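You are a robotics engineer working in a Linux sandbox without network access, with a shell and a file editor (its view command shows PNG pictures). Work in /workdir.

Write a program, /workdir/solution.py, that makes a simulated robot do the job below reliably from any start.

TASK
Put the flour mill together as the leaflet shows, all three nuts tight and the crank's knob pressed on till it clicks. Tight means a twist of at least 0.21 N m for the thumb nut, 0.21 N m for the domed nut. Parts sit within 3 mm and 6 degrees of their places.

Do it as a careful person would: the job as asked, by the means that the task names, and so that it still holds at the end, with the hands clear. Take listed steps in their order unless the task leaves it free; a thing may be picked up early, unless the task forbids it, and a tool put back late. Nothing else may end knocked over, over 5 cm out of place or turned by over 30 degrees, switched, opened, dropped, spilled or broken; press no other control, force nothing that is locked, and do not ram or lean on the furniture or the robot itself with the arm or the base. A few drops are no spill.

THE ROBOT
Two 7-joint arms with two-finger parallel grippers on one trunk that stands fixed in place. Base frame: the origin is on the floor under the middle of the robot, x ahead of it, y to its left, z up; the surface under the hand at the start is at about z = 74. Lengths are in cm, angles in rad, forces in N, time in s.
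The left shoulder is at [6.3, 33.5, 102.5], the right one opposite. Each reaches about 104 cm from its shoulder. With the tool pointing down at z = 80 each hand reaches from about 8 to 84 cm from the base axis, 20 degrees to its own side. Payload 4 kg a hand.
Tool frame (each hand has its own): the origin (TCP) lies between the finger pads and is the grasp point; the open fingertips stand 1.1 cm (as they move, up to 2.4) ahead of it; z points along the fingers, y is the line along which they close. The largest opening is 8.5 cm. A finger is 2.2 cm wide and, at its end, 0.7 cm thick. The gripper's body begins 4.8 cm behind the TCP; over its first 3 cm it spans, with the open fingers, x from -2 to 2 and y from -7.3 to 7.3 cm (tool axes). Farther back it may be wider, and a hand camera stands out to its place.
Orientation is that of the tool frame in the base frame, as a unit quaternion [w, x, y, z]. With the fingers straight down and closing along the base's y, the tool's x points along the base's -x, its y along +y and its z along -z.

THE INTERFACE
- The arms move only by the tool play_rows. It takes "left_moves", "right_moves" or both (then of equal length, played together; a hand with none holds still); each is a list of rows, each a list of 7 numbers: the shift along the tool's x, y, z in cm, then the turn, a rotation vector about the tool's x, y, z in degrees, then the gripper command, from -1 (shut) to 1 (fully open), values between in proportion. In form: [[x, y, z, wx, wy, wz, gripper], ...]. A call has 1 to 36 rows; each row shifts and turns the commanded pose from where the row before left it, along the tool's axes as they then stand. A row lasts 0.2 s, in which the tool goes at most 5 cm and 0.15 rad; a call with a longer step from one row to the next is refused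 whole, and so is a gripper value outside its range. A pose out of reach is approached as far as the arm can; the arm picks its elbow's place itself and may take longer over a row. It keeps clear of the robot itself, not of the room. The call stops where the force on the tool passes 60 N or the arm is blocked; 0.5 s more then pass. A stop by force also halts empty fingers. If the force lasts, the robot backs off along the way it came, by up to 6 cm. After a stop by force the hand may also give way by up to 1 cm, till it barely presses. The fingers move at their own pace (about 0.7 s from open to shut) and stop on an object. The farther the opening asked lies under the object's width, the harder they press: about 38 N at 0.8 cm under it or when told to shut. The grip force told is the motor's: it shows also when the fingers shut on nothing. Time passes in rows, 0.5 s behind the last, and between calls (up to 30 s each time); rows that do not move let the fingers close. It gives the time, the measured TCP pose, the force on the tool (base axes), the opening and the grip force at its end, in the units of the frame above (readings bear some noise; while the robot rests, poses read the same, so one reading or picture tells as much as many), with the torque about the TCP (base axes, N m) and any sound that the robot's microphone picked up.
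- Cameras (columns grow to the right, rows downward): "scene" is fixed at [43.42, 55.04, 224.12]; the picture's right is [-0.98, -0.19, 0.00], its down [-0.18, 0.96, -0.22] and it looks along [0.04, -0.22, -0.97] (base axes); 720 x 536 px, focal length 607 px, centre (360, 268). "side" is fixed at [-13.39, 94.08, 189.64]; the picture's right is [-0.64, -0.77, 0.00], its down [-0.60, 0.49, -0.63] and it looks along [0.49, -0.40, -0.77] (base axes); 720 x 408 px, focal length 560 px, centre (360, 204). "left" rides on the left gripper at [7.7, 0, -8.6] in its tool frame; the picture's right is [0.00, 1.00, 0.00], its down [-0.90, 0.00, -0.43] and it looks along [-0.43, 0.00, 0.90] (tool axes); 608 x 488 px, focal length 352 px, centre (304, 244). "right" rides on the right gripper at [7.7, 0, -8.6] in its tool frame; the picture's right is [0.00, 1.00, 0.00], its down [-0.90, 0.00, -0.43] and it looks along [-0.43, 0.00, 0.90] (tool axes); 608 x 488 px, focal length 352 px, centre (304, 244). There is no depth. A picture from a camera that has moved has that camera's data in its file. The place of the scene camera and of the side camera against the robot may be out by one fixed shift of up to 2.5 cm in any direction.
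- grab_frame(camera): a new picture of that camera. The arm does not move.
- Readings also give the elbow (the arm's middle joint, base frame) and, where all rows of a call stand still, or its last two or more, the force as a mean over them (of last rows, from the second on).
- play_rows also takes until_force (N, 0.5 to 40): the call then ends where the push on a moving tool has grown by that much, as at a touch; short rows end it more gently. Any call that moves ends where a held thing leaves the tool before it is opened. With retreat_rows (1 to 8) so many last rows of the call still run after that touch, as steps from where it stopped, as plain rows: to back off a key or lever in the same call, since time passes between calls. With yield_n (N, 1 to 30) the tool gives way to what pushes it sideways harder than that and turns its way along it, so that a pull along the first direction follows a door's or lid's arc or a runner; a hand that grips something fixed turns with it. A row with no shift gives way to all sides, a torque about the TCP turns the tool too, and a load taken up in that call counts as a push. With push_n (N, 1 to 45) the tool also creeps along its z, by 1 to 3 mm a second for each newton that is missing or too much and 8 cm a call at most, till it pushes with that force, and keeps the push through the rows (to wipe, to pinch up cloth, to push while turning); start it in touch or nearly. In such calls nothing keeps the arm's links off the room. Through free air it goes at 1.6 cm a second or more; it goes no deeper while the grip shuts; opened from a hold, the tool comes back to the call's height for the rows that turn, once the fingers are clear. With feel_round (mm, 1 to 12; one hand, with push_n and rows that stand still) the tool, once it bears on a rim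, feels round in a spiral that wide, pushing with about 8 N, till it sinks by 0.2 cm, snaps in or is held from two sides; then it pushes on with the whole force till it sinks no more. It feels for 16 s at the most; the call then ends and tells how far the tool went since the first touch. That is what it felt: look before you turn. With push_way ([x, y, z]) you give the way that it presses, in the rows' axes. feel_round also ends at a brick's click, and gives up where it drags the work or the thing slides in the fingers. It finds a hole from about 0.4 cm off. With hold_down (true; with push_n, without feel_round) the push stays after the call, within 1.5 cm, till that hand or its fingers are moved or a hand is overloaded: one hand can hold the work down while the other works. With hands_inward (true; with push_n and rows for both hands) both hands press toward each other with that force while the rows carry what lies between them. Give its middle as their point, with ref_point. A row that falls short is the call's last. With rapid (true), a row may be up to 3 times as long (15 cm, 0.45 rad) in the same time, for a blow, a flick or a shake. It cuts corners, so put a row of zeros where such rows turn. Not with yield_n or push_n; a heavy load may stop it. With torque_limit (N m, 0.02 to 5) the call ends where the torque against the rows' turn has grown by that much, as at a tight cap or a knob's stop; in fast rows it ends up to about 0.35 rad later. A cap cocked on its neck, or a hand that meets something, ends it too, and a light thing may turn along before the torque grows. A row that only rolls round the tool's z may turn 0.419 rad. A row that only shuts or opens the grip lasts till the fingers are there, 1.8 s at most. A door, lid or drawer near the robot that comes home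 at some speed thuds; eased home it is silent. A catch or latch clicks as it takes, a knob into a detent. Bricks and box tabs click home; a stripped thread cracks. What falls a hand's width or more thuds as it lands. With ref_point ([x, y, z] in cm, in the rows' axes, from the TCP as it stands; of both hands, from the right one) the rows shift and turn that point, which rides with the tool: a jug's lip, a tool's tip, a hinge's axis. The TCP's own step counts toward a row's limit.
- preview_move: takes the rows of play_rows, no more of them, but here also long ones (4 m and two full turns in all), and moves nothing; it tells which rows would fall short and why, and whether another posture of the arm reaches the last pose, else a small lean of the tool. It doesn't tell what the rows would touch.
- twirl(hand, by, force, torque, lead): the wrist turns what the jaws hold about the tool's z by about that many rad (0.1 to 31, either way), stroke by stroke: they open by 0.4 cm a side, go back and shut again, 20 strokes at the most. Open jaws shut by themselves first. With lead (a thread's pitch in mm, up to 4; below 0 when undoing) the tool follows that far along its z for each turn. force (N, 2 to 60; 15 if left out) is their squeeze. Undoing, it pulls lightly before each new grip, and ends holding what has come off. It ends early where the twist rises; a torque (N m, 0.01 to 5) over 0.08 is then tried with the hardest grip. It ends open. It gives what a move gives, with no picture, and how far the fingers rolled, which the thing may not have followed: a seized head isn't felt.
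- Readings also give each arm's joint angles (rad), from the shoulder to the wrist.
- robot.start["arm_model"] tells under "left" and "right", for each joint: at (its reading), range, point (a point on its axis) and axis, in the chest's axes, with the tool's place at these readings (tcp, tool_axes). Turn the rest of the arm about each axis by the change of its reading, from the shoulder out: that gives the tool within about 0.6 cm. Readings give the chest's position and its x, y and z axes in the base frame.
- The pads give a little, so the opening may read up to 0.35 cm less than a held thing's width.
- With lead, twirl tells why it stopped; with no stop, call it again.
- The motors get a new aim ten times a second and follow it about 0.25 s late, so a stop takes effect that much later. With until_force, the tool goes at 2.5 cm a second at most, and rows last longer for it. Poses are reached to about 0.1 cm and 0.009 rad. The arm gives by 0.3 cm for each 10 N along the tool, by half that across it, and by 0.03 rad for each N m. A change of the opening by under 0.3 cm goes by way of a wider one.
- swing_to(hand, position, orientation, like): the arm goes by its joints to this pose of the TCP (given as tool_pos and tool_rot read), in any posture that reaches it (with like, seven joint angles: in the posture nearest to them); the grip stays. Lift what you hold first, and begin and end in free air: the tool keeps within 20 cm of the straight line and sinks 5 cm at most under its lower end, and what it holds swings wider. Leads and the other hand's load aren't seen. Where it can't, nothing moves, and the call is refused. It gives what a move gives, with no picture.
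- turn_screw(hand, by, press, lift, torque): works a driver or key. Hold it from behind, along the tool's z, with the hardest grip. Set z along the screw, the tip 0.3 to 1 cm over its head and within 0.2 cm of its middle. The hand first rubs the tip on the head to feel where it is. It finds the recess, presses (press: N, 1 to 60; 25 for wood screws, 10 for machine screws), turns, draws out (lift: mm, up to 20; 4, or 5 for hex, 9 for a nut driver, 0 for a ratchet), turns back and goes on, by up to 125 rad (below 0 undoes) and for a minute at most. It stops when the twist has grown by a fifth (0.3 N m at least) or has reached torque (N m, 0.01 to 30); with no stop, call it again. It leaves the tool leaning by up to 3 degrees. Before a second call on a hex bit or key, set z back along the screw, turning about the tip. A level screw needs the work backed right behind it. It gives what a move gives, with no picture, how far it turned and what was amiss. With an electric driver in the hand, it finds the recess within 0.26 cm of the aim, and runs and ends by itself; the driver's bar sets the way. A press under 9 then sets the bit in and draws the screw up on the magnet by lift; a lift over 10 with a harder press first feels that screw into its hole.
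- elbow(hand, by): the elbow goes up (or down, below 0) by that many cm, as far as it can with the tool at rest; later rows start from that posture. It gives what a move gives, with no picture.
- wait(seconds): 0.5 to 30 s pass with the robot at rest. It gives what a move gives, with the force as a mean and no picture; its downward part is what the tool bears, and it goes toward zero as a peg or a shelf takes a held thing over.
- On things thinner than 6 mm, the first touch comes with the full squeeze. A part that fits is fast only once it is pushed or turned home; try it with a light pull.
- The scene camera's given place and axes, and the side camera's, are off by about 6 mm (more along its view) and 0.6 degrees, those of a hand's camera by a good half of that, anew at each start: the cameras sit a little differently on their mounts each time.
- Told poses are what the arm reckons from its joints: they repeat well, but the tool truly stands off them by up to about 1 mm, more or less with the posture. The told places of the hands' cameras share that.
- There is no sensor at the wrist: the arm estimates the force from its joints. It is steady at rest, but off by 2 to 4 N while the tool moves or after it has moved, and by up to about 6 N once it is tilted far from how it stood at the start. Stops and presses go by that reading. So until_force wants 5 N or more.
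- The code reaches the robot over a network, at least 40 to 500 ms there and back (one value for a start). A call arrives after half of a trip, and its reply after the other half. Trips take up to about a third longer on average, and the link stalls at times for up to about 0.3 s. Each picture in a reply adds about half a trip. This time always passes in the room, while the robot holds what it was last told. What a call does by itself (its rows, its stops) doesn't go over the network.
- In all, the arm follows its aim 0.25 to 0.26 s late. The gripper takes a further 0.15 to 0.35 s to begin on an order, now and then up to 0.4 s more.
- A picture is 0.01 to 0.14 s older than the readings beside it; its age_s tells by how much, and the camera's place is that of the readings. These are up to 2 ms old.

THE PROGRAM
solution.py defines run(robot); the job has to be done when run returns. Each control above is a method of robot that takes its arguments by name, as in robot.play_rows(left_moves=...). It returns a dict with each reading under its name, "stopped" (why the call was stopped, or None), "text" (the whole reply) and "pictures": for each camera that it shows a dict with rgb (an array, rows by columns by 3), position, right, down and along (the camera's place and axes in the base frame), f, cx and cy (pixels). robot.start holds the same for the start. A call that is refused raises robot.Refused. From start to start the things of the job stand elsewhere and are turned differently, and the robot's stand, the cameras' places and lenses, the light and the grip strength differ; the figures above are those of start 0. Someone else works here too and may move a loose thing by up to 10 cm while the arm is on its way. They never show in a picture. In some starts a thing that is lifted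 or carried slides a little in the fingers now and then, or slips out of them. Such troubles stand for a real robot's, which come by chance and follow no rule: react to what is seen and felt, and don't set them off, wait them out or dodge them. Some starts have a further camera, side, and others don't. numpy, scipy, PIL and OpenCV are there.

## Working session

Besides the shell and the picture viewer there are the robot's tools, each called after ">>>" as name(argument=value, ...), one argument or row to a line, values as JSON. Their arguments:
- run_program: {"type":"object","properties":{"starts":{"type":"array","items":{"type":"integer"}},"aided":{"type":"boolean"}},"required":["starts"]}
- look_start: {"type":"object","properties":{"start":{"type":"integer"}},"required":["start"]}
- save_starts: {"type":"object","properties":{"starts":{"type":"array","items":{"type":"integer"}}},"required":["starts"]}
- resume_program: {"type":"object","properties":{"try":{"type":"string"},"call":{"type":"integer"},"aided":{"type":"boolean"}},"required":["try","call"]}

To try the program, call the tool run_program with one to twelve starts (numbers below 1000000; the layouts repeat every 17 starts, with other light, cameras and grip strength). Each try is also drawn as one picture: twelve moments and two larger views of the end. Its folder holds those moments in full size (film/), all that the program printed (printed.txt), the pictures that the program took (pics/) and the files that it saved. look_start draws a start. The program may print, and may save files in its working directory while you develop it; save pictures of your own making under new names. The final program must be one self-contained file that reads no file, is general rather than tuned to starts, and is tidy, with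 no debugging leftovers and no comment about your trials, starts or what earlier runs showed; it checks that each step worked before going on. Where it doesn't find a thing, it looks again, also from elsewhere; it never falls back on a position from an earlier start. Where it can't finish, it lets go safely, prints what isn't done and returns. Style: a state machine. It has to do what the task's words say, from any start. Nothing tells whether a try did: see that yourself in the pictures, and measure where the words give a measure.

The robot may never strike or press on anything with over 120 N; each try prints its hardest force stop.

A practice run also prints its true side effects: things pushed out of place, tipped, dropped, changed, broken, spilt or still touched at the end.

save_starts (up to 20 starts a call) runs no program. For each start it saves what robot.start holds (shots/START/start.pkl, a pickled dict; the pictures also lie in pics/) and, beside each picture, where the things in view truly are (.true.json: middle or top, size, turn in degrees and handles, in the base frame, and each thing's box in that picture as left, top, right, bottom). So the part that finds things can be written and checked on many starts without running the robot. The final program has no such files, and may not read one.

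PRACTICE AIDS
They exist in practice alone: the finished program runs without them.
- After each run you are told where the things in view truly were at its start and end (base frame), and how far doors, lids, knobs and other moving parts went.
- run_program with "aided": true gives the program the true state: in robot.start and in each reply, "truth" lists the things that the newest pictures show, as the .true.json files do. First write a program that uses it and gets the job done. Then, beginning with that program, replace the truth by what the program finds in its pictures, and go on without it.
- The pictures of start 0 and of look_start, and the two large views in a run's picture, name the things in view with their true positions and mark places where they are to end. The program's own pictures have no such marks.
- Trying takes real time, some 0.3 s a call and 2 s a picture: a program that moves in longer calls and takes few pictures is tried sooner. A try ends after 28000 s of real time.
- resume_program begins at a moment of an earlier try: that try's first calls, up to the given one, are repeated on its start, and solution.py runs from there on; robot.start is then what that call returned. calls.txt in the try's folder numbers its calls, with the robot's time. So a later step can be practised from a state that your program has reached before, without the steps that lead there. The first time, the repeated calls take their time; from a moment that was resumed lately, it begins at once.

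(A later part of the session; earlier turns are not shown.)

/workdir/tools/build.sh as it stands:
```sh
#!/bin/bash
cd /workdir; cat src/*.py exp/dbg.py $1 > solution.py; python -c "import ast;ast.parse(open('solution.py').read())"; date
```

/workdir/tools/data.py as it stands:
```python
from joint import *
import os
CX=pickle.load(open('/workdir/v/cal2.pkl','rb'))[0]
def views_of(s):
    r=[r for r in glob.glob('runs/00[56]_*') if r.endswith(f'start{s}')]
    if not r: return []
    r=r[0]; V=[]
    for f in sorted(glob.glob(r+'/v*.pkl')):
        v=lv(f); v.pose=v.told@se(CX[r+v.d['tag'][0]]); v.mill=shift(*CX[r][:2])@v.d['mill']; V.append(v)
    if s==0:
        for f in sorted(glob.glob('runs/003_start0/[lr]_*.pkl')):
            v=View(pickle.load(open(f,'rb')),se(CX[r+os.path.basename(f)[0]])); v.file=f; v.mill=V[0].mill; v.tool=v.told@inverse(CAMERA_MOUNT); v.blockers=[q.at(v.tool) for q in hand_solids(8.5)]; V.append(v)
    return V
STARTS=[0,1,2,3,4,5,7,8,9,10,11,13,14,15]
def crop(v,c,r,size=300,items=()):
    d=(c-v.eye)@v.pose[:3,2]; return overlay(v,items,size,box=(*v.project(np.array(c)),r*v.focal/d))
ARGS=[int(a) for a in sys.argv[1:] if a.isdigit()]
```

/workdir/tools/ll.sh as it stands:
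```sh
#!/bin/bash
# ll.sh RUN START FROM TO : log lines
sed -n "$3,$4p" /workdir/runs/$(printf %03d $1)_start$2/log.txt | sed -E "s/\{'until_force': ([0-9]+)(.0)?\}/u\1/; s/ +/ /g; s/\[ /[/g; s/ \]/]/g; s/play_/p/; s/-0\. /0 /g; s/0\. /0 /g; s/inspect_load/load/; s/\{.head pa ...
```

```bash
cd /workdir && export OMP_NUM_THREADS=1 OPENBLAS_NUM_THREADS=1; timeout 300 python tools/c3.py 2>&1 | cut -c1-200; timeout 250 python tools/sim.py 2 7 13 2>&1 | tail -12 | cut -c1-250
```

```text
bridge bar 0.73 [-16.5 -28.   76.5] t1 | 0.20 [-16.1 -35.7  76.5] t0 | 0.13 [-16.5 -29.8  76.5] t0 |
hopper 0.83 [-13.8  18.   78.7] t0 | 0.18 [-22.8  34.7  78.7] t0 |
crank 0.68 [ 9.1  4.3 75.8] t0 | 0.35 [ 9.2  4.4 75.8] t1 | 0.16 [ 8.1 39.6 76.9] t1 |
pillar 0.74 [  2.7 -31.3  81.1] t0 | 0.68 [  2.7 -24.5  81.1] t0 | 0.19 [-6.4 45.1 79.9] t0 |
stone case 0.78 [-15.8  41.6  77.9] t1 |
lower millstone 0.75 [-15.    0.1  76.1] t0 | 0.74 [-15.    0.1  76.1] t0 | 0.67 [-15.    0.1  76.1] t180 |
upper millstone 0.85 [-5.8 36.5 76. ] t0 | 0.13 [ 8.4 48.6 75.9] t31 | 0.12 [ 8.1 37.7 77.6] t90 |
knob 0.71 [  9.  -26.1  76.2] t0 | 0.62 [  8.9 -26.1  76.2] t6 | 0.44 [  9.  -26.1  76.2] t179 |
bush 0.59 [ -1.8 -42.7  76.8] t1 | 0.53 [ -1.8 -42.7  76.8] t3 | 0.40 [-6.4 45.3 75.5] t0 |
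feed worm 0.49 [-6.3 45.5 75.5] t0 | 0.42 [-6.4 45.4 75.6] t4 | 0.42 [-6.4 45.4 75.6] t4 |
thumb nut 0.76 [  7.  -35.   75.9] t0 | 0.74 [ -7.3 -13.6  75.9] t0 | 0.69 [  7.  -35.   75.9] t4 |
domed nut 0.42 [ -4.5 -36.   76.4] t0 | 0.37 [ -4.5 -36.1  76.3] t7 | 0.32 [ -4.5 -36.   76.1] t170 |
[94 90 84 82] [ True  True  True  True]
94 0.8384843740314313 0.8384843740314313 [21.913  0.644  0.678]
90 0.7080332197949796 0.7080332197949796 [23.771  0.619  0.831]
84 0.733227249468734 0.733227249468734 [21.6    0.628  0.825]
82 0.7579079843649991 0.7579079843649991 [20.712  0.635  0.759]
The mill is put together.
2 49s calls 466 looks 103  hit-0.1:beari:insert hit-0.1:beari:release
The mill is put together.
7 44s calls 470 looks 106  hit-0.1:beari:insert hit-0.1:beari:release
The mill is put together.
13 36s calls 427 looks 100 
```

```bash
cd /workdir && grep "domed nut\|DOMED\|NUT_FOOT" runs/015_start720/log.txt | sed -E 's/ +/ /g' | cut -c1-170 | head -30
```

```text
 seen domed nut 0.53 [ 12.4 -15.2 75.3] t150 | 0.53 [ 12.4 -15.2 75.3] t150 | 0.50 [ 12.5 -15.1 75.3] t157 |
 found domed nut (array([ 12.43, -15.18, 75.31]), 150)
 seen domed nut 0.52 [ 12.4 -15.2 75.3] t149 | 0.52 [ 12.4 -15.2 75.3] t150 | 0.51 [ 12.5 -15.2 75.3] t157 |
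 seen domed nut 0.52 [ 12.5 -15.2 75.3] t150 | 0.51 [ 12.5 -15.1 75.3] t157 | 0.50 [ 12.6 -15.2 75.5] t31 |
 fit is_other_way_up NUT_FOOT sup 0.15 c [12.33 -6.15 75.35] d [ 0. -0. -0.02] rot [-1. -6.7 -0. ] yaw -163.2 tilt 173.3
 fit is_other_way_up NUT_FOOT sup 0.15 c [ 8.51 3.31 75.34] d [ 0.02 0. -0.03] rot [1. 3.6 0. ] yaw -150.6 tilt 176.2
 fit is_other_way_up NUT_FOOT sup 0.22 c [-14.59 -0.36 76.57] d [-0.05 0.03 0. ] rot [1.7 8.5 0. ] yaw 152.9 tilt 171.3
APPROACH domed nut cpu 256 
 fit measure DOMED_NUT sup 0.66 c [ 12.47 -15.14 75.33] d [0.05 0.01 0.01] rot [-0.4 0.2 -0.5] yaw -164.1 tilt 150.4
 fit measure DOMED_NUT sup 0.66 c [ 12.47 -15.14 75.33] d [0.05 0.01 0.01] rot [-0.4 0.3 -0.5] yaw -164.2 tilt 150.5
 fit is_other_way_up NUT_FOOT sup 0.75 c [ 13.04 -14.99 76.26] d [ 0.01 0.01 -0.08] rot [ 0.8 -0.6 -0.5] yaw -167.6 tilt 149.8
PICK domed nut cpu 258 
 fit inspect_load DOMED_NUT sup 0.63 c [ 12.55 -15.24 81.4 ] d [ 0.02 -0.02 0.14] rot [-0. -0. 0.1] yaw -163.9 tilt 150.3
SET_DOWN domed nut cpu 260 
 fit inspect_load DOMED_NUT sup 0.71 c [-14.99 0.01 82.65] d [-0.01 -0.04 0.03] rot [-0.1 -0.3 -0.5] yaw 104.6 tilt 89.6
CHOOSE domed nut cpu 262 {'wswing_to': 842, 'wgrab_frame': 197, 'wplay_rows': 1213, 'wtwirl': 831}
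APPROACH domed nut cpu 262 
 fit measure DOMED_NUT sup 0.15 c [-15.02 0.14 76.58] d [-0.02 0.07 -0.01] rot [0.1 0.1 0. ] yaw 105.0 tilt 90.1
 fit measure DOMED_NUT sup 0.54 c [-15.56 0.24 76.6 ] d [-0.06 -0.02 0.01] rot [-0.4 -0.1 0.1] yaw 111.9 tilt 89.8
APPROACH domed nut cpu 263 
 fit measure DOMED_NUT sup 0.53 c [-15.61 0.27 76.61] d [-0.05 0.02 0.01] rot [-1.2 0.3 0.4] yaw 113.6 tilt 89.7
 fit measure DOMED_NUT sup 0.49 c [-15.62 0.27 76.61] d [0.05 0.02 0.01] rot [ 0.2 -0.1 0.3] yaw 115.2 tilt 89.8
PICK domed nut cpu 264 
 fit inspect_load DOMED_NUT sup 0.60 c [-15.56 0.24 82.63] d [ 0.02 -0.04 0.06] rot [0. 0. 6.4] yaw 120.0 tilt 89.7
SET_DOWN domed nut cpu 265 
 fit inspect_load DOMED_NUT sup 0.49 c [-15.09 0.04 82.44] d [0. 0. 0.] rot [0. 0. 0.] yaw 110.0 tilt 0.2
CHOOSE domed nut cpu 267 {'wswing_to': 861, 'wgrab_frame': 201, 'wplay_rows': 1237, 'wtwirl': 831}
APPROACH domed nut cpu 267 
 fit measure DOMED_NUT sup 0.47 c [-15.02 0.18 76.41] d [-0.02 0.12 0. ] rot [ 0. -0. -0.4] yaw 109.6 tilt 0.0
 fit measure DOMED_NUT sup 0.49 c [-15.11 0.38 76.41] d [-0. 0.02 -0. ] rot [-0. -0. 0.3] yaw 104.0 tilt 0.0
```

```bash
cd /workdir && tools/build.sh && rm -rf old/src_017 && cp -r src old/src_017 && awk 'length>120{print FILENAME": "FNR}' src/*.py; df -h . | tail -1
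```

```text
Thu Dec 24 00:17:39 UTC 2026
/dev/vda        252G  9.2G   72G  12% /
```

>>> run_program(
  starts=[926,1029,1132,1235,1338,1441,1544,1647,1750,1853],
)

```text
start 926: the program ran to its end; ended at 2265 s after 671 calls; force stops 0; side effects: none; picture: runs/017_start926/film.png
truly, at the start (base frame, cm): flour drawer middle [48.6, 49.7, 76.9], turned -90.0 degrees; flour drawer middle [48.6, 58.9, 76.9], turned -90.0 degrees; bronze bearing middle [42.9, -14.6, 75.2], turned -176.0 degrees; spindle middle [51.0, 15.3, 84.8], turned -90.0 degrees; lower millstone middle [51.1, 78.2, 75.6], turned 164.0 degrees; feed worm middle [53.0, 67.4, 76.7], turned 5.0 degrees; upper millstone middle [42.5, 69.0, 76.0], turned -90.0 degrees; stone case middle [34.5, 61.5, 77.9], turned -90.0 degrees; hopper middle [40.2, 79.4, 77.7], turned 122.0 degrees; black pillar middle [51.0, 8.0, 81.1], turned -90.0 degrees; black pillar middle [51.0, 1.2, 81.1], turned -90.0 degrees; bridge bar middle [31.7, 4.5, 76.5], turned -90.0 degrees; white bush middle [54.2, -15.8, 75.3], turned -168.0 degrees; crank middle [41.1, 11.8, 77.0], turned 24.0 degrees; thumb nut middle [46.5, -8.7, 75.9], turned 117.0 degrees; thumb nut middle [59.4, 32.1, 74.7], turned -148.0 degrees
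truly, at the end (base frame, cm): flour drawer middle [46.0, 37.3, 77.9], turned -90.0 degrees; flour drawer middle [46.0, 27.9, 77.9], turned -90.0 degrees; spindle middle [48.4, 32.6, 90.4], turned -89.0 degrees; lower millstone middle [48.4, 32.7, 84.3], turned -89.0 degrees; feed worm middle [48.4, 32.7, 86.7], turned 1.0 degrees; upper millstone middle [48.5, 32.7, 86.0], turned 144.0 degrees; stone case middle [48.5, 32.8, 84.9], turned -111.0 degrees; hopper middle [48.6, 32.8, 90.5], turned 65.0 degrees; black pillar middle [48.4, 25.1, 88.1], turned -60.0 degrees; black pillar middle [48.4, 40.1, 88.1], turned -65.0 degrees; bridge bar middle [48.4, 32.6, 94.5], turned -90.0 degrees; white bush middle [48.4, 32.5, 95.7], turned -33.0 degrees; crank middle [48.5, 27.8, 99.1], turned -89.0 degrees; thumb nut middle [48.4, 25.1, 95.8], turned 107.0 degrees; thumb nut middle [48.3, 40.1, 95.8], turned -179.0 degrees; domed nut middle [48.4, 32.4, 99.8], turned -30.0 degrees
check, stone case: it is not in its place
The mill is put together.

start 1029: the program ran to its end; ended at 2192 s after 945 calls; force stops 0; side effects: none; picture: runs/017_start1029/film.png
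truly, at the start (base frame, cm): flour drawer middle [68.6, 39.7, 76.9], turned -90.0 degrees; flour drawer middle [68.6, 48.9, 76.9], turned -90.0 degrees; bronze bearing middle [57.9, -8.8, 76.4], turned -6.0 degrees; spindle middle [71.0, 5.3, 84.8], turned -90.0 degrees; lower millstone middle [71.0, 59.0, 76.1], turned -90.0 degrees; feed worm middle [61.1, 68.5, 75.5], turned 102.0 degrees; upper millstone middle [50.0, 68.9, 75.4], turned 32.0 degrees; stone case middle [54.5, 51.5, 77.9], turned -90.0 degrees; hopper middle [54.5, 40.5, 78.7], turned -90.0 degrees; black pillar middle [71.0, -2.0, 81.1], turned -90.0 degrees; black pillar middle [71.0, -8.8, 81.1], turned -90.0 degrees; bridge bar middle [51.7, -5.5, 76.5], turned -90.0 degrees; white bush middle [51.5, 12.7, 76.7], turned -155.0 degrees; crank middle [75.5, 0.9, 77.0], turned 92.0 degrees; thumb nut middle [59.2, 8.3, 75.9], turned 79.0 degrees; thumb nut middle [79.5, 21.5, 74.7], turned -174.0 degrees
truly, at the end (base frame, cm): flour drawer middle [66.0, 17.9, 77.9], turned -90.0 degrees; flour drawer middle [65.9, 27.2, 77.9], turned -90.0 degrees; bronze bearing middle [68.2, 22.6, 81.8], turned 11.0 degrees; spindle middle [68.2, 22.6, 90.4], turned -89.0 degrees; lower millstone middle [68.2, 22.6, 84.3], turned -90.0 degrees; feed worm middle [68.2, 22.6, 86.7], turned 0.0 degrees; upper millstone middle [68.2, 22.7, 86.0], turned -48.0 degrees; stone case middle [68.2, 22.6, 84.9], turned -75.0 degrees; hopper middle [68.2, 22.7, 90.5], turned -125.0 degrees; black pillar middle [68.3, 30.0, 88.1], turned -140.0 degrees; black pillar middle [68.4, 15.0, 88.1], turned -15.0 degrees; bridge bar middle [68.2, 22.6, 94.5], turned -90.0 degrees; white bush middle [68.2, 22.5, 95.7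], turned -85.0 degrees; crank middle [75.5, 0.9, 77.0], turned 92.0 degrees; thumb nut middle [68.3, 30.0, 95.8], turned 46.0 degrees; thumb nut middle [77.7, 31.5, 74.7], turned -60.0 degrees
set_down, thumb nut: the left arm stopped short
The thumb nut has left the fingers.
pick, drawer: the left hand stopped short
pick, drawer: the left hand stopped short
The drawer has left the fingers.
pick, bridge bar: the left hand stopped short
The bridge bar has left the fingers.
carry, thumb nut: the left arm stopped short
The thumb nut has left the fingers.
approach, thumb nut: no grasp suits it
approach, thumb nut: no grasp suits it
approach, thumb nut: no grasp suits it
approach, thumb nut: no grasp suits it
approach, thumb nut: no grasp suits it
approach, thumb nut: no grasp suits it
approach, thumb nut: no grasp suits it
approach, thumb nut: no grasp suits it
approach, thumb nut: no grasp suits it
approach, thumb nut: no grasp suits it
Not done: thumb nut, crank, domed nut, knob

start 1132: the program ran to its end; ended at 2145 s after 734 calls; force stops 0; side effects: none; picture: runs/017_start1132/film.png
truly, at the start (base frame, cm): flour drawer middle [48.6, 49.7, 76.9], turned -90.0 degrees; flour drawer middle [48.6, 58.9, 76.9], turned -90.0 degrees; bronze bearing middle [46.0, 11.8, 76.4], turned -26.0 degrees; spindle middle [51.0, 15.3, 84.8], turned -90.0 degrees; lower millstone middle [49.7, 74.1, 76.1], turned -122.0 degrees; feed worm middle [35.4, 73.8, 76.7], turned 115.0 degrees; upper millstone middle [42.1, 79.1, 74.8], turned -100.0 degrees; stone case middle [34.5, 61.5, 77.9], turned -90.0 degrees; hopper middle [34.5, 50.5, 78.7], turned -90.0 degrees; black pillar middle [51.0, 8.0, 81.1], turned -90.0 degrees; black pillar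 middle [51.0, 1.2, 81.1], turned -90.0 degrees; bridge bar middle [31.7, 4.5, 76.5], turned -90.0 degrees; white bush middle [38.7, -9.2, 76.7], turned -33.0 degrees; crank middle [27.5, 35.6, 77.0], turned 81.0 degrees; thumb nut middle [57.3, 10.0, 75.3], turned 97.0 degrees; thumb nut middle [49.9, -13.4, 74.7], turned -102.0 degrees
truly, at the end (base frame, cm): flour drawer middle [46.0, 27.8, 77.9], turned -90.0 degrees; flour drawer middle [46.0, 37.2, 77.9], turned -90.0 degrees; bronze bearing middle [48.3, 32.5, 81.8], turned 22.0 degrees; spindle middle [48.3, 32.5, 90.4], turned -91.0 degrees; lower millstone middle [48.3, 32.5, 84.3], turned -1.0 degrees; feed worm middle [48.3, 32.5, 86.7], turned 89.0 degrees; upper millstone middle [48.3, 32.5, 86.0], turned 142.0 degrees; stone case middle [48.2, 32.5, 84.9], turned 136.0 degrees; hopper middle [48.3, 32.5, 90.5], turned -110.0 degrees; black pillar middle [48.4, 25.0, 88.1], turned -88.0 degrees; black pillar middle [48.3, 39.9, 88.1], turned -83.0 degrees; bridge bar middle [48.3, 32.5, 94.5], turned -90.0 degrees; white bush middle [48.3, 32.4, 95.7], turned 44.0 degrees; crank middle [48.3, 27.7, 99.1], turned -91.0 degrees; thumb nut middle [48.3, 25.0, 95.8], turned 145.0 degrees; thumb nut middle [48.3, 40.0, 95.8], turned -96.0 degrees
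The mill is put together.

start 1235: the program ran to its end; ended at 1906 s after 652 calls; force stops 0; side effects: none; picture: runs/017_start1235/film.png
truly, at the start (base frame, cm): flour drawer middle [65.6, 36.1, 75.7], turned -3.0 degrees; flour drawer middle [53.6, 58.9, 76.9], turned -90.0 degrees; bronze bearing middle [38.8, -9.9, 76.4], turned -112.0 degrees; spindle middle [56.0, 15.3, 84.8], turned -90.0 degrees; lower millstone middle [50.9, 78.9, 74.9], turned 132.0 degrees; feed worm middle [34.8, 60.8, 76.7], turned -5.0 degrees; upper millstone middle [47.5, 69.0, 76.0], turned -90.0 degrees; stone case middle [38.9, 78.2, 77.5], turned -162.0 degrees; hopper middle [39.5, 50.5, 78.7], turned -90.0 degrees; black pillar middle [56.0, 8.0, 81.1], turned -90.0 degrees; black pillar middle [56.0, 1.2, 81.1], turned -90.0 degrees; bridge bar middle [36.7, 4.5, 76.5], turned -90.0 degrees; white bush middle [54.8, -9.0, 76.7], turned 54.0 degrees; crank middle [43.2, 10.6, 77.8], turned -90.0 degrees; thumb nut middle [65.4, -8.4, 74.7], turned 137.0 degrees; thumb nut middle [57.9, -14.9, 74.7], turned 115.0 degrees
truly, at the end (base frame, cm): flour drawer middle [51.0, 27.8, 77.9], turned -90.0 degrees; flour drawer middle [51.0, 37.2, 77.9], turned -90.0 degrees; bronze bearing middle [53.3, 32.5, 81.8], turned -79.0 degrees; spindle middle [53.4, 32.4, 90.4], turned -94.0 degrees; lower millstone middle [53.4, 32.5, 84.3], turned 87.0 degrees; feed worm middle [53.3, 32.5, 86.7], turned 87.0 degrees; upper millstone middle [53.4, 32.5, 86.0], turned 149.0 degrees; stone case middle [53.3, 32.5, 84.9], turned 45.0 degrees; hopper middle [53.3, 32.5, 90.5], turned -59.0 degrees; black pillar middle [53.3, 25.0, 88.1], turned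 -75.0 degrees; black pillar middle [53.3, 40.0, 88.1], turned -70.0 degrees; bridge bar middle [53.4, 32.5, 94.5], turned -90.0 degrees; white bush middle [53.4, 32.4, 95.7], turned 48.0 degrees; crank middle [53.4, 27.7, 99.1], turned -91.0 degrees; thumb nut middle [53.3, 25.0, 95.8], turned 69.0 degrees; thumb nut middle [53.3, 40.0, 95.8], turned -176.0 degrees
insert, stone case: it does not go on
The mill is put together.

start 1338: the program ran to its end; ended at 1719 s after 573 calls; force stops 0; side effects: none; picture: runs/017_start1338/film.png
truly, at the start (base frame, cm): flour drawer middle [58.6, 49.7, 76.9], turned -90.0 degrees; flour drawer middle [58.6, 58.9, 76.9], turned -90.0 degrees; bronze bearing middle [55.3, -4.0, 76.4], turned 79.0 degrees; spindle middle [61.0, 15.3, 84.8], turned -90.0 degrees; lower millstone middle [61.0, 69.0, 76.1], turned -90.0 degrees; feed worm middle [39.8, 74.0, 76.7], turned -62.0 degrees; upper millstone middle [52.5, 69.0, 76.0], turned -90.0 degrees; stone case middle [52.2, 78.7, 77.4], turned -26.0 degrees; hopper middle [44.5, 50.5, 78.7], turned -90.0 degrees; black pillar middle [61.0, 8.0, 81.1], turned -90.0 degrees; black pillar middle [61.0, 1.2, 81.1], turned -90.0 degrees; bridge bar middle [41.7, 4.5, 76.5], turned -90.0 degrees; white bush middle [52.1, 17.9, 76.7], turned 53.0 degrees; crank middle [64.9, 19.5, 77.0], turned 3.0 degrees; thumb nut middle [43.4, 18.6, 75.9], turned 143.0 degrees; thumb nut middle [45.9, -9.4, 75.9], turned -171.0 degrees
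truly, at the end (base frame, cm): flour drawer middle [55.9, 37.2, 77.9], turned -90.0 degrees; flour drawer middle [55.9, 27.8, 77.9], turned -90.0 degrees; bronze bearing middle [58.3, 32.5, 81.8], turned 120.0 degrees; spindle middle [58.3, 32.4, 90.4], turned -91.0 degrees; lower millstone middle [58.2, 32.4, 84.3], turned -91.0 degrees; feed worm middle [58.3, 32.4, 86.7], turned 179.0 degrees; upper millstone middle [58.1, 32.4, 86.0], turned -110.0 degrees; stone case middle [58.2, 32.4, 84.9], turned 47.0 degrees; hopper middle [58.2, 32.3, 90.5], turned -110.0 degrees; black pillar middle [58.3, 40.0, 88.1], turned -22.0 degrees; black pillar middle [58.4, 25.0, 88.1], turned -115.0 degrees; bridge bar middle [58.3, 32.5, 94.5], turned -90.0 degrees; white bush middle [58.3, 32.4, 95.7], turned 51.0 degrees; crank middle [58.3, 27.7, 99.2], turned -91.0 degrees; thumb nut middle [58.3, 40.0, 95.8], turned 131.0 degrees; thumb nut middle [58.3, 25.0, 95.8], turned -148.0 degrees
The mill is put together.

start 1441: the program ran to its end; ended at 2284 s after 674 calls; force stops 0; side effects: none; picture: runs/017_start1441/film.png
truly, at the start (base frame, cm): flour drawer middle [53.6, 44.7, 76.9], turned -90.0 degrees; flour drawer middle [53.6, 53.9, 76.9], turned -90.0 degrees; bronze bearing middle [54.4, -20.1, 75.2], turned -11.0 degrees; spindle middle [56.0, 10.3, 84.8], turned -90.0 degrees; lower millstone middle [38.1, 69.4, 76.1], turned -75.0 degrees; feed worm middle [33.1, 54.0, 76.7], turned 46.0 degrees; upper millstone middle [45.6, 73.0, 75.5], turned 107.0 degrees; stone case middle [39.5, 56.5, 77.9], turned -90.0 degrees; hopper middle [39.5, 45.5, 78.7], turned -90.0 degrees; black pillar middle [56.0, 3.0, 81.1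], turned -90.0 degrees; black pillar middle [56.0, -3.8, 81.1], turned -90.0 degrees; bridge bar middle [36.7, -0.5, 76.5], turned -90.0 degrees; white bush middle [44.3, 5.3, 76.7], turned -67.0 degrees; crank middle [64.0, 8.3, 75.1], turned 89.0 degrees; thumb nut middle [39.2, 13.4, 75.9], turned 38.0 degrees; thumb nut middle [65.1, 21.0, 74.7], turned -104.0 degrees
truly, at the end (base frame, cm): flour drawer middle [50.9, 22.9, 77.9], turned -90.0 degrees; flour drawer middle [51.0, 32.3, 77.9], turned -90.0 degrees; spindle middle [53.3, 27.5, 90.4], turned -89.0 degrees; lower millstone middle [53.3, 27.7, 84.3], turned 0.0 degrees; feed worm middle [53.3, 27.6, 86.7], turned 90.0 degrees; upper millstone middle [53.3, 27.6, 86.0], turned 76.0 degrees; stone case middle [53.4, 27.6, 84.9], turned 81.0 degrees; hopper middle [53.5, 27.6, 90.5], turned -65.0 degrees; black pillar middle [53.3, 20.0, 88.1], turned -55.0 degrees; black pillar middle [53.3, 35.0, 88.1], turned -65.0 degrees; bridge bar middle [53.3, 27.5, 94.5], turned -90.0 degrees; white bush middle [53.3, 27.4, 95.7], turned -47.0 degrees; crank middle [53.5, 22.7, 99.1], turned -88.0 degrees; thumb nut middle [53.3, 20.1, 95.8], turned -11.0 degrees; thumb nut middle [53.3, 35.1, 95.8], turned -139.0 degrees; domed nut middle [53.3, 27.3, 99.8], turned -120.0 degrees
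approach, lower millstone: it is no longer where it was
The mill is put together.

start 1544: the program ran to its end; ended at 1913 s after 649 calls; force stops 0; side effects: none; picture: runs/017_start1544/film.png
truly, at the start (base frame, cm): flour drawer middle [53.6, 39.7, 76.9], turned -90.0 degrees; flour drawer middle [41.6, 68.6, 76.5], turned -96.0 degrees; bronze bearing middle [64.5, 14.6, 75.2], turned 163.0 degrees; spindle middle [56.0, 5.3, 84.8], turned -90.0 degrees; lower millstone middle [56.5, 67.4, 75.8], turned 113.0 degrees; feed worm middle [33.8, 59.8, 76.7], turned 94.0 degrees; upper millstone middle [47.5, 59.0, 76.0], turned -90.0 degrees; stone case middle [39.5, 51.5, 77.9], turned -90.0 degrees; hopper middle [39.5, 40.5, 78.7], turned -90.0 degrees; black pillar middle [56.0, -2.0, 81.1], turned -90.0 degrees; black pillar middle [56.0, -8.8, 81.1], turned -90.0 degrees; bridge bar middle [36.7, -5.5, 76.5], turned -90.0 degrees; white bush middle [63.7, -2.8, 75.5], turned 60.0 degrees; crank middle [43.2, 0.6, 77.8], turned -90.0 degrees; thumb nut middle [50.4, -6.5, 75.9], turned -1.0 degrees; thumb nut middle [51.1, -11.2, 75.9], turned 65.0 degrees
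truly, at the end (base frame, cm): flour drawer middle [51.0, 27.1, 77.9], turned -90.0 degrees; flour drawer middle [51.0, 17.7, 77.9], turned -90.0 degrees; spindle middle [53.3, 22.5, 90.4], turned -91.0 degrees; lower millstone middle [53.3, 22.6, 84.3], turned 89.0 degrees; feed worm middle [53.2, 22.5, 86.7], turned 180.0 degrees; upper millstone middle [53.2, 22.5, 86.0], turned -16.0 degrees; stone case middle [53.2, 22.5, 84.9], turned 15.0 degrees; hopper middle [53.3, 22.6, 90.5], turned -111.0 degrees; black pillar middle [53.4, 15.0, 88.1], turned -65.0 degrees; black pillar middle [53.3, 30.0, 88.1], turned -85.0 degrees; bridge bar middle [53.3, 22.5, 94.5], turned -90.0 degrees; white bush middle [53.3, 22.4, 95.7], turned 110.0 degrees; crank middle [53.3, 17.6, 99.1], turned -90.0 degrees; thumb nut middle [53.3, 30.0, 95.8], turned 0.0 degrees; thumb nut middle [53.3, 15.0, 95.8], turned 48.0 degrees; domed nut middle [53.3, 22.3, 99.8], turned -74.0 degrees
approach, domed nut: no grasp suits it
The mill is put together.

start 1647: the program ran to its end; ended at 2130 s after 730 calls; force stops 0; side effects: none; picture: runs/017_start1647/film.png
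truly, at the start (base frame, cm): flour drawer middle [58.6, 39.7, 76.9], turned -90.0 degrees; flour drawer middle [58.6, 48.9, 76.9], turned -90.0 degrees; bronze bearing middle [68.9, -14.1, 75.2], turned 165.0 degrees; spindle middle [61.0, 5.3, 84.8], turned -90.0 degrees; lower millstone middle [54.9, 67.5, 75.8], turned 131.0 degrees; feed worm middle [38.6, 47.6, 76.7], turned 93.0 degrees; upper millstone middle [52.5, 59.0, 76.0], turned -90.0 degrees; stone case middle [43.4, 67.7, 77.7], turned 169.0 degrees; hopper middle [44.5, 40.5, 78.7], turned -90.0 degrees; black pillar middle [61.0, -2.0, 81.1], turned -90.0 degrees; black pillar middle [61.0, -8.8, 81.1], turned -90.0 degrees; bridge bar middle [41.7, -5.5, 76.5], turned -90.0 degrees; white bush middle [70.9, 4.8, 75.3], turned 91.0 degrees; crank middle [48.2, 0.6, 77.8], turned -90.0 degrees; thumb nut middle [54.2, -9.3, 75.9], turned -93.0 degrees; thumb nut middle [69.8, -4.1, 74.7], turned 21.0 degrees
truly, at the end (base frame, cm): flour drawer middle [56.0, 17.8, 77.9], turned -90.0 degrees; flour drawer middle [56.0, 27.2, 77.9], turned -90.0 degrees; bronze bearing middle [58.3, 22.6, 81.8], turned -115.0 degrees; spindle middle [58.3, 22.4, 90.4], turned -91.0 degrees; lower millstone middle [58.3, 22.5, 84.3], turned -1.0 degrees; feed worm middle [58.3, 22.5, 86.7], turned 179.0 degrees; upper millstone middle [58.3, 22.5, 86.0], turned -153.0 degrees; stone case middle [58.3, 22.4, 84.9], turned -176.0 degrees; hopper middle [58.3, 22.4, 90.5], turned -80.0 degrees; black pillar middle [58.4, 30.0, 88.1], turned -48.0 degrees; black pillar middle [58.3, 15.0, 88.1], turned 35.0 degrees; bridge bar middle [58.3, 22.5, 94.5], turned -90.0 degrees; white bush middle [58.3, 22.4,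 95.7], turned 147.0 degrees; crank middle [58.3, 17.7, 99.1], turned -91.0 degrees; thumb nut middle [58.3, 30.0, 95.8], turned -62.0 degrees; thumb nut middle [58.3, 15.0, 95.8], turned -85.0 degrees
pick, hopper: the left hand stopped short
The hopper has left the fingers.
pick, crank: it is no longer between the fingers
The crank has left the fingers.
The mill is put together.

start 1750: the program ran to its end; ended at 1933 s after 693 calls; force stops 0; side effects: none; picture: runs/017_start1750/film.png
truly, at the start (base frame, cm): flour drawer middle [69.3, 31.5, 75.7], turned 179.0 degrees; flour drawer middle [58.6, 53.9, 76.9], turned -90.0 degrees; bronze bearing middle [64.9, -12.3, 76.4], turned 8.0 degrees; spindle middle [61.0, 10.3, 84.8], turned -90.0 degrees; lower millstone middle [46.4, 69.3, 76.1], turned 71.0 degrees; feed worm middle [38.9, 60.8, 76.7], turned 162.0 degrees; upper millstone middle [55.0, 73.6, 75.4], turned -134.0 degrees; stone case middle [44.5, 56.5, 77.9], turned -90.0 degrees; hopper middle [44.5, 45.5, 78.7], turned -90.0 degrees; black pillar middle [61.0, 3.0, 81.1], turned -90.0 degrees; black pillar middle [61.0, -3.8, 81.1], turned -90.0 degrees; bridge bar middle [41.7, -0.5, 76.5], turned -90.0 degrees; white bush middle [53.0, -3.3, 76.7], turned 19.0 degrees; crank middle [48.2, 5.6, 77.8], turned -90.0 degrees; thumb nut middle [70.9, -4.0, 74.7], turned 167.0 degrees; thumb nut middle [42.1, 12.5, 75.9], turned 128.0 degrees
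truly, at the end (base frame, cm): flour drawer middle [55.9, 22.8, 77.9], turned -90.0 degrees; flour drawer middle [56.0, 32.2, 77.9], turned -90.0 degrees; bronze bearing middle [58.3, 27.5, 81.8], turned 59.0 degrees; spindle middle [58.3, 27.4, 90.4], turned -90.0 degrees; lower millstone middle [58.3, 27.5, 84.3], turned 90.0 degrees; feed worm middle [58.3, 27.5, 86.7], turned -90.0 degrees; upper millstone middle [58.2, 27.5, 86.0], turned -132.0 degrees; stone case middle [58.2, 27.4, 84.9], turned -5.0 degrees; hopper middle [58.3, 27.5, 90.5], turned -74.0 degrees; black pillar middle [58.4, 35.0, 88.1], turned -33.0 degrees; black pillar middle [58.3, 20.0, 88.1], turned -58.0 degrees; bridge bar middle [58.3, 27.5, 94.5], turned -90.0 degrees; white bush middle [58.3, 27.4, 95.7], turned 19.0 degrees; crank middle [58.4, 22.7, 99.1], turned -90.0 degrees; thumb nut middle [58.3, 20.0, 95.8], turned 40.0 degrees; thumb nut middle [58.3, 35.0, 95.8], turned 96.0 degrees
insert, bearing: it does not go on
set_down, upper millstone: the left arm stopped short
The upper millstone has left the fingers.
approach, hopper: it is no longer where it was
pick, bridge bar: the left hand stopped short
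The bridge bar has left the fingers.
The mill is put together.

start 1853: the program ran to its end; ended at 2207 s after 745 calls; force stops 0; side effects: none; picture: runs/017_start1853/film.png
truly, at the start (base frame, cm): flour drawer middle [58.6, 39.7, 76.9], turned -90.0 degrees; flour drawer middle [58.6, 48.9, 76.9], turned -90.0 degrees; bronze bearing middle [45.0, 13.2, 76.4], turned 59.0 degrees; spindle middle [61.0, 5.3, 84.8], turned -90.0 degrees; lower millstone middle [51.3, 67.0, 75.9], turned 48.0 degrees; feed worm middle [44.7, 68.9, 75.5], turned 130.0 degrees; upper millstone middle [62.1, 65.2, 76.0], turned 32.0 degrees; stone case middle [44.5, 51.5, 77.9], turned -90.0 degrees; hopper middle [44.5, 40.5, 78.7], turned -90.0 degrees; black pillar middle [61.0, -2.0, 81.1], turned -90.0 degrees; black pillar middle [61.0, -8.8, 81.1], turned -90.0 degrees; bridge bar middle [41.7, -5.5, 76.5], turned -90.0 degrees; white bush middle [63.7, -19.0, 76.7], turned -157.0 degrees; crank middle [48.2, 0.6, 77.8], turned -90.0 degrees; thumb nut middle [50.9, -25.2, 74.7], turned 114.0 degrees; thumb nut middle [38.4, 16.1, 75.9], turned 0.0 degrees
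truly, at the end (base frame, cm): flour drawer middle [55.9, 17.9, 77.9], turned -90.0 degrees; flour drawer middle [55.9, 27.3, 77.9], turned -90.0 degrees; bronze bearing middle [58.3, 22.6, 81.8], turned 73.0 degrees; spindle middle [58.3, 22.5, 90.4], turned -90.0 degrees; lower millstone middle [58.2, 22.6, 84.3], turned -90.0 degrees; feed worm middle [58.2, 22.5, 86.7], turned 90.0 degrees; upper millstone middle [58.2, 22.5, 86.0], turned -13.0 degrees; stone case middle [58.2, 22.4, 84.9], turned 22.0 degrees; hopper middle [58.3, 22.4, 90.5], turned -90.0 degrees; black pillar middle [58.3, 15.0, 88.1], turned -103.0 degrees; black pillar middle [58.3, 30.0, 88.1], turned -41.0 degrees; bridge bar middle [58.3, 22.5, 94.5], turned -90.0 degrees; white bush middle [58.3, 22.4, 95.7], turned -141.0 degrees; crank middle [58.3, 17.7, 99.1], turned -90.0 degrees; thumb nut middle [58.3, 15.1, 95.8], turned 42.0 degrees; thumb nut middle [58.3, 30.1, 95.8], turned -44.0 degrees
carry, bearing: the left arm stopped short
The bearing has left the fingers.
insert, hopper: it does not go on
insert, hopper: it does not go on
The mill is put together.
```

```bash
cd /workdir && ls && wc -l src/*.py && ls runs | tail -15
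```

```text
exp
old
pics
runs
shots
solution.py
src
start0
tools
v
    18 src/00_head.py
   147 src/10_geometry.py
    86 src/20_chain.py
   139 src/30_shapes.py
   249 src/35_kit.py
   221 src/40_vision.py
   227 src/45_finder.py
   302 src/50_hand.py
   143 src/60_planner.py
   338 src/65_bench.py
   458 src/70_job.py
  2328 total
015_start514
015_start617
015_start720
015_start823
016_start308
017_start1029
017_start1132
017_start1235
017_start1338
017_start1441
017_start1544
017_start1647
017_start1750
017_start1853
017_start926
```

```bash
cd /workdir && export OMP_NUM_THREADS=1 OPENBLAS_NUM_THREADS=1 && cat tools/ends.py && python tools/ends.py 17
```

```text
from off import *
ims=[]
for r in sorted(glob.glob(f'runs/{int(sys.argv[1]):03d}_start*')):
    v=lv(sorted(glob.glob(r+'/v*.pkl'))[-1]); ims.append(label(overlay(v,[],320,box=(*v.project(moved(v.d['mill'],[0,-4,99])),230)),r[9:]))
show(ims,5)
```

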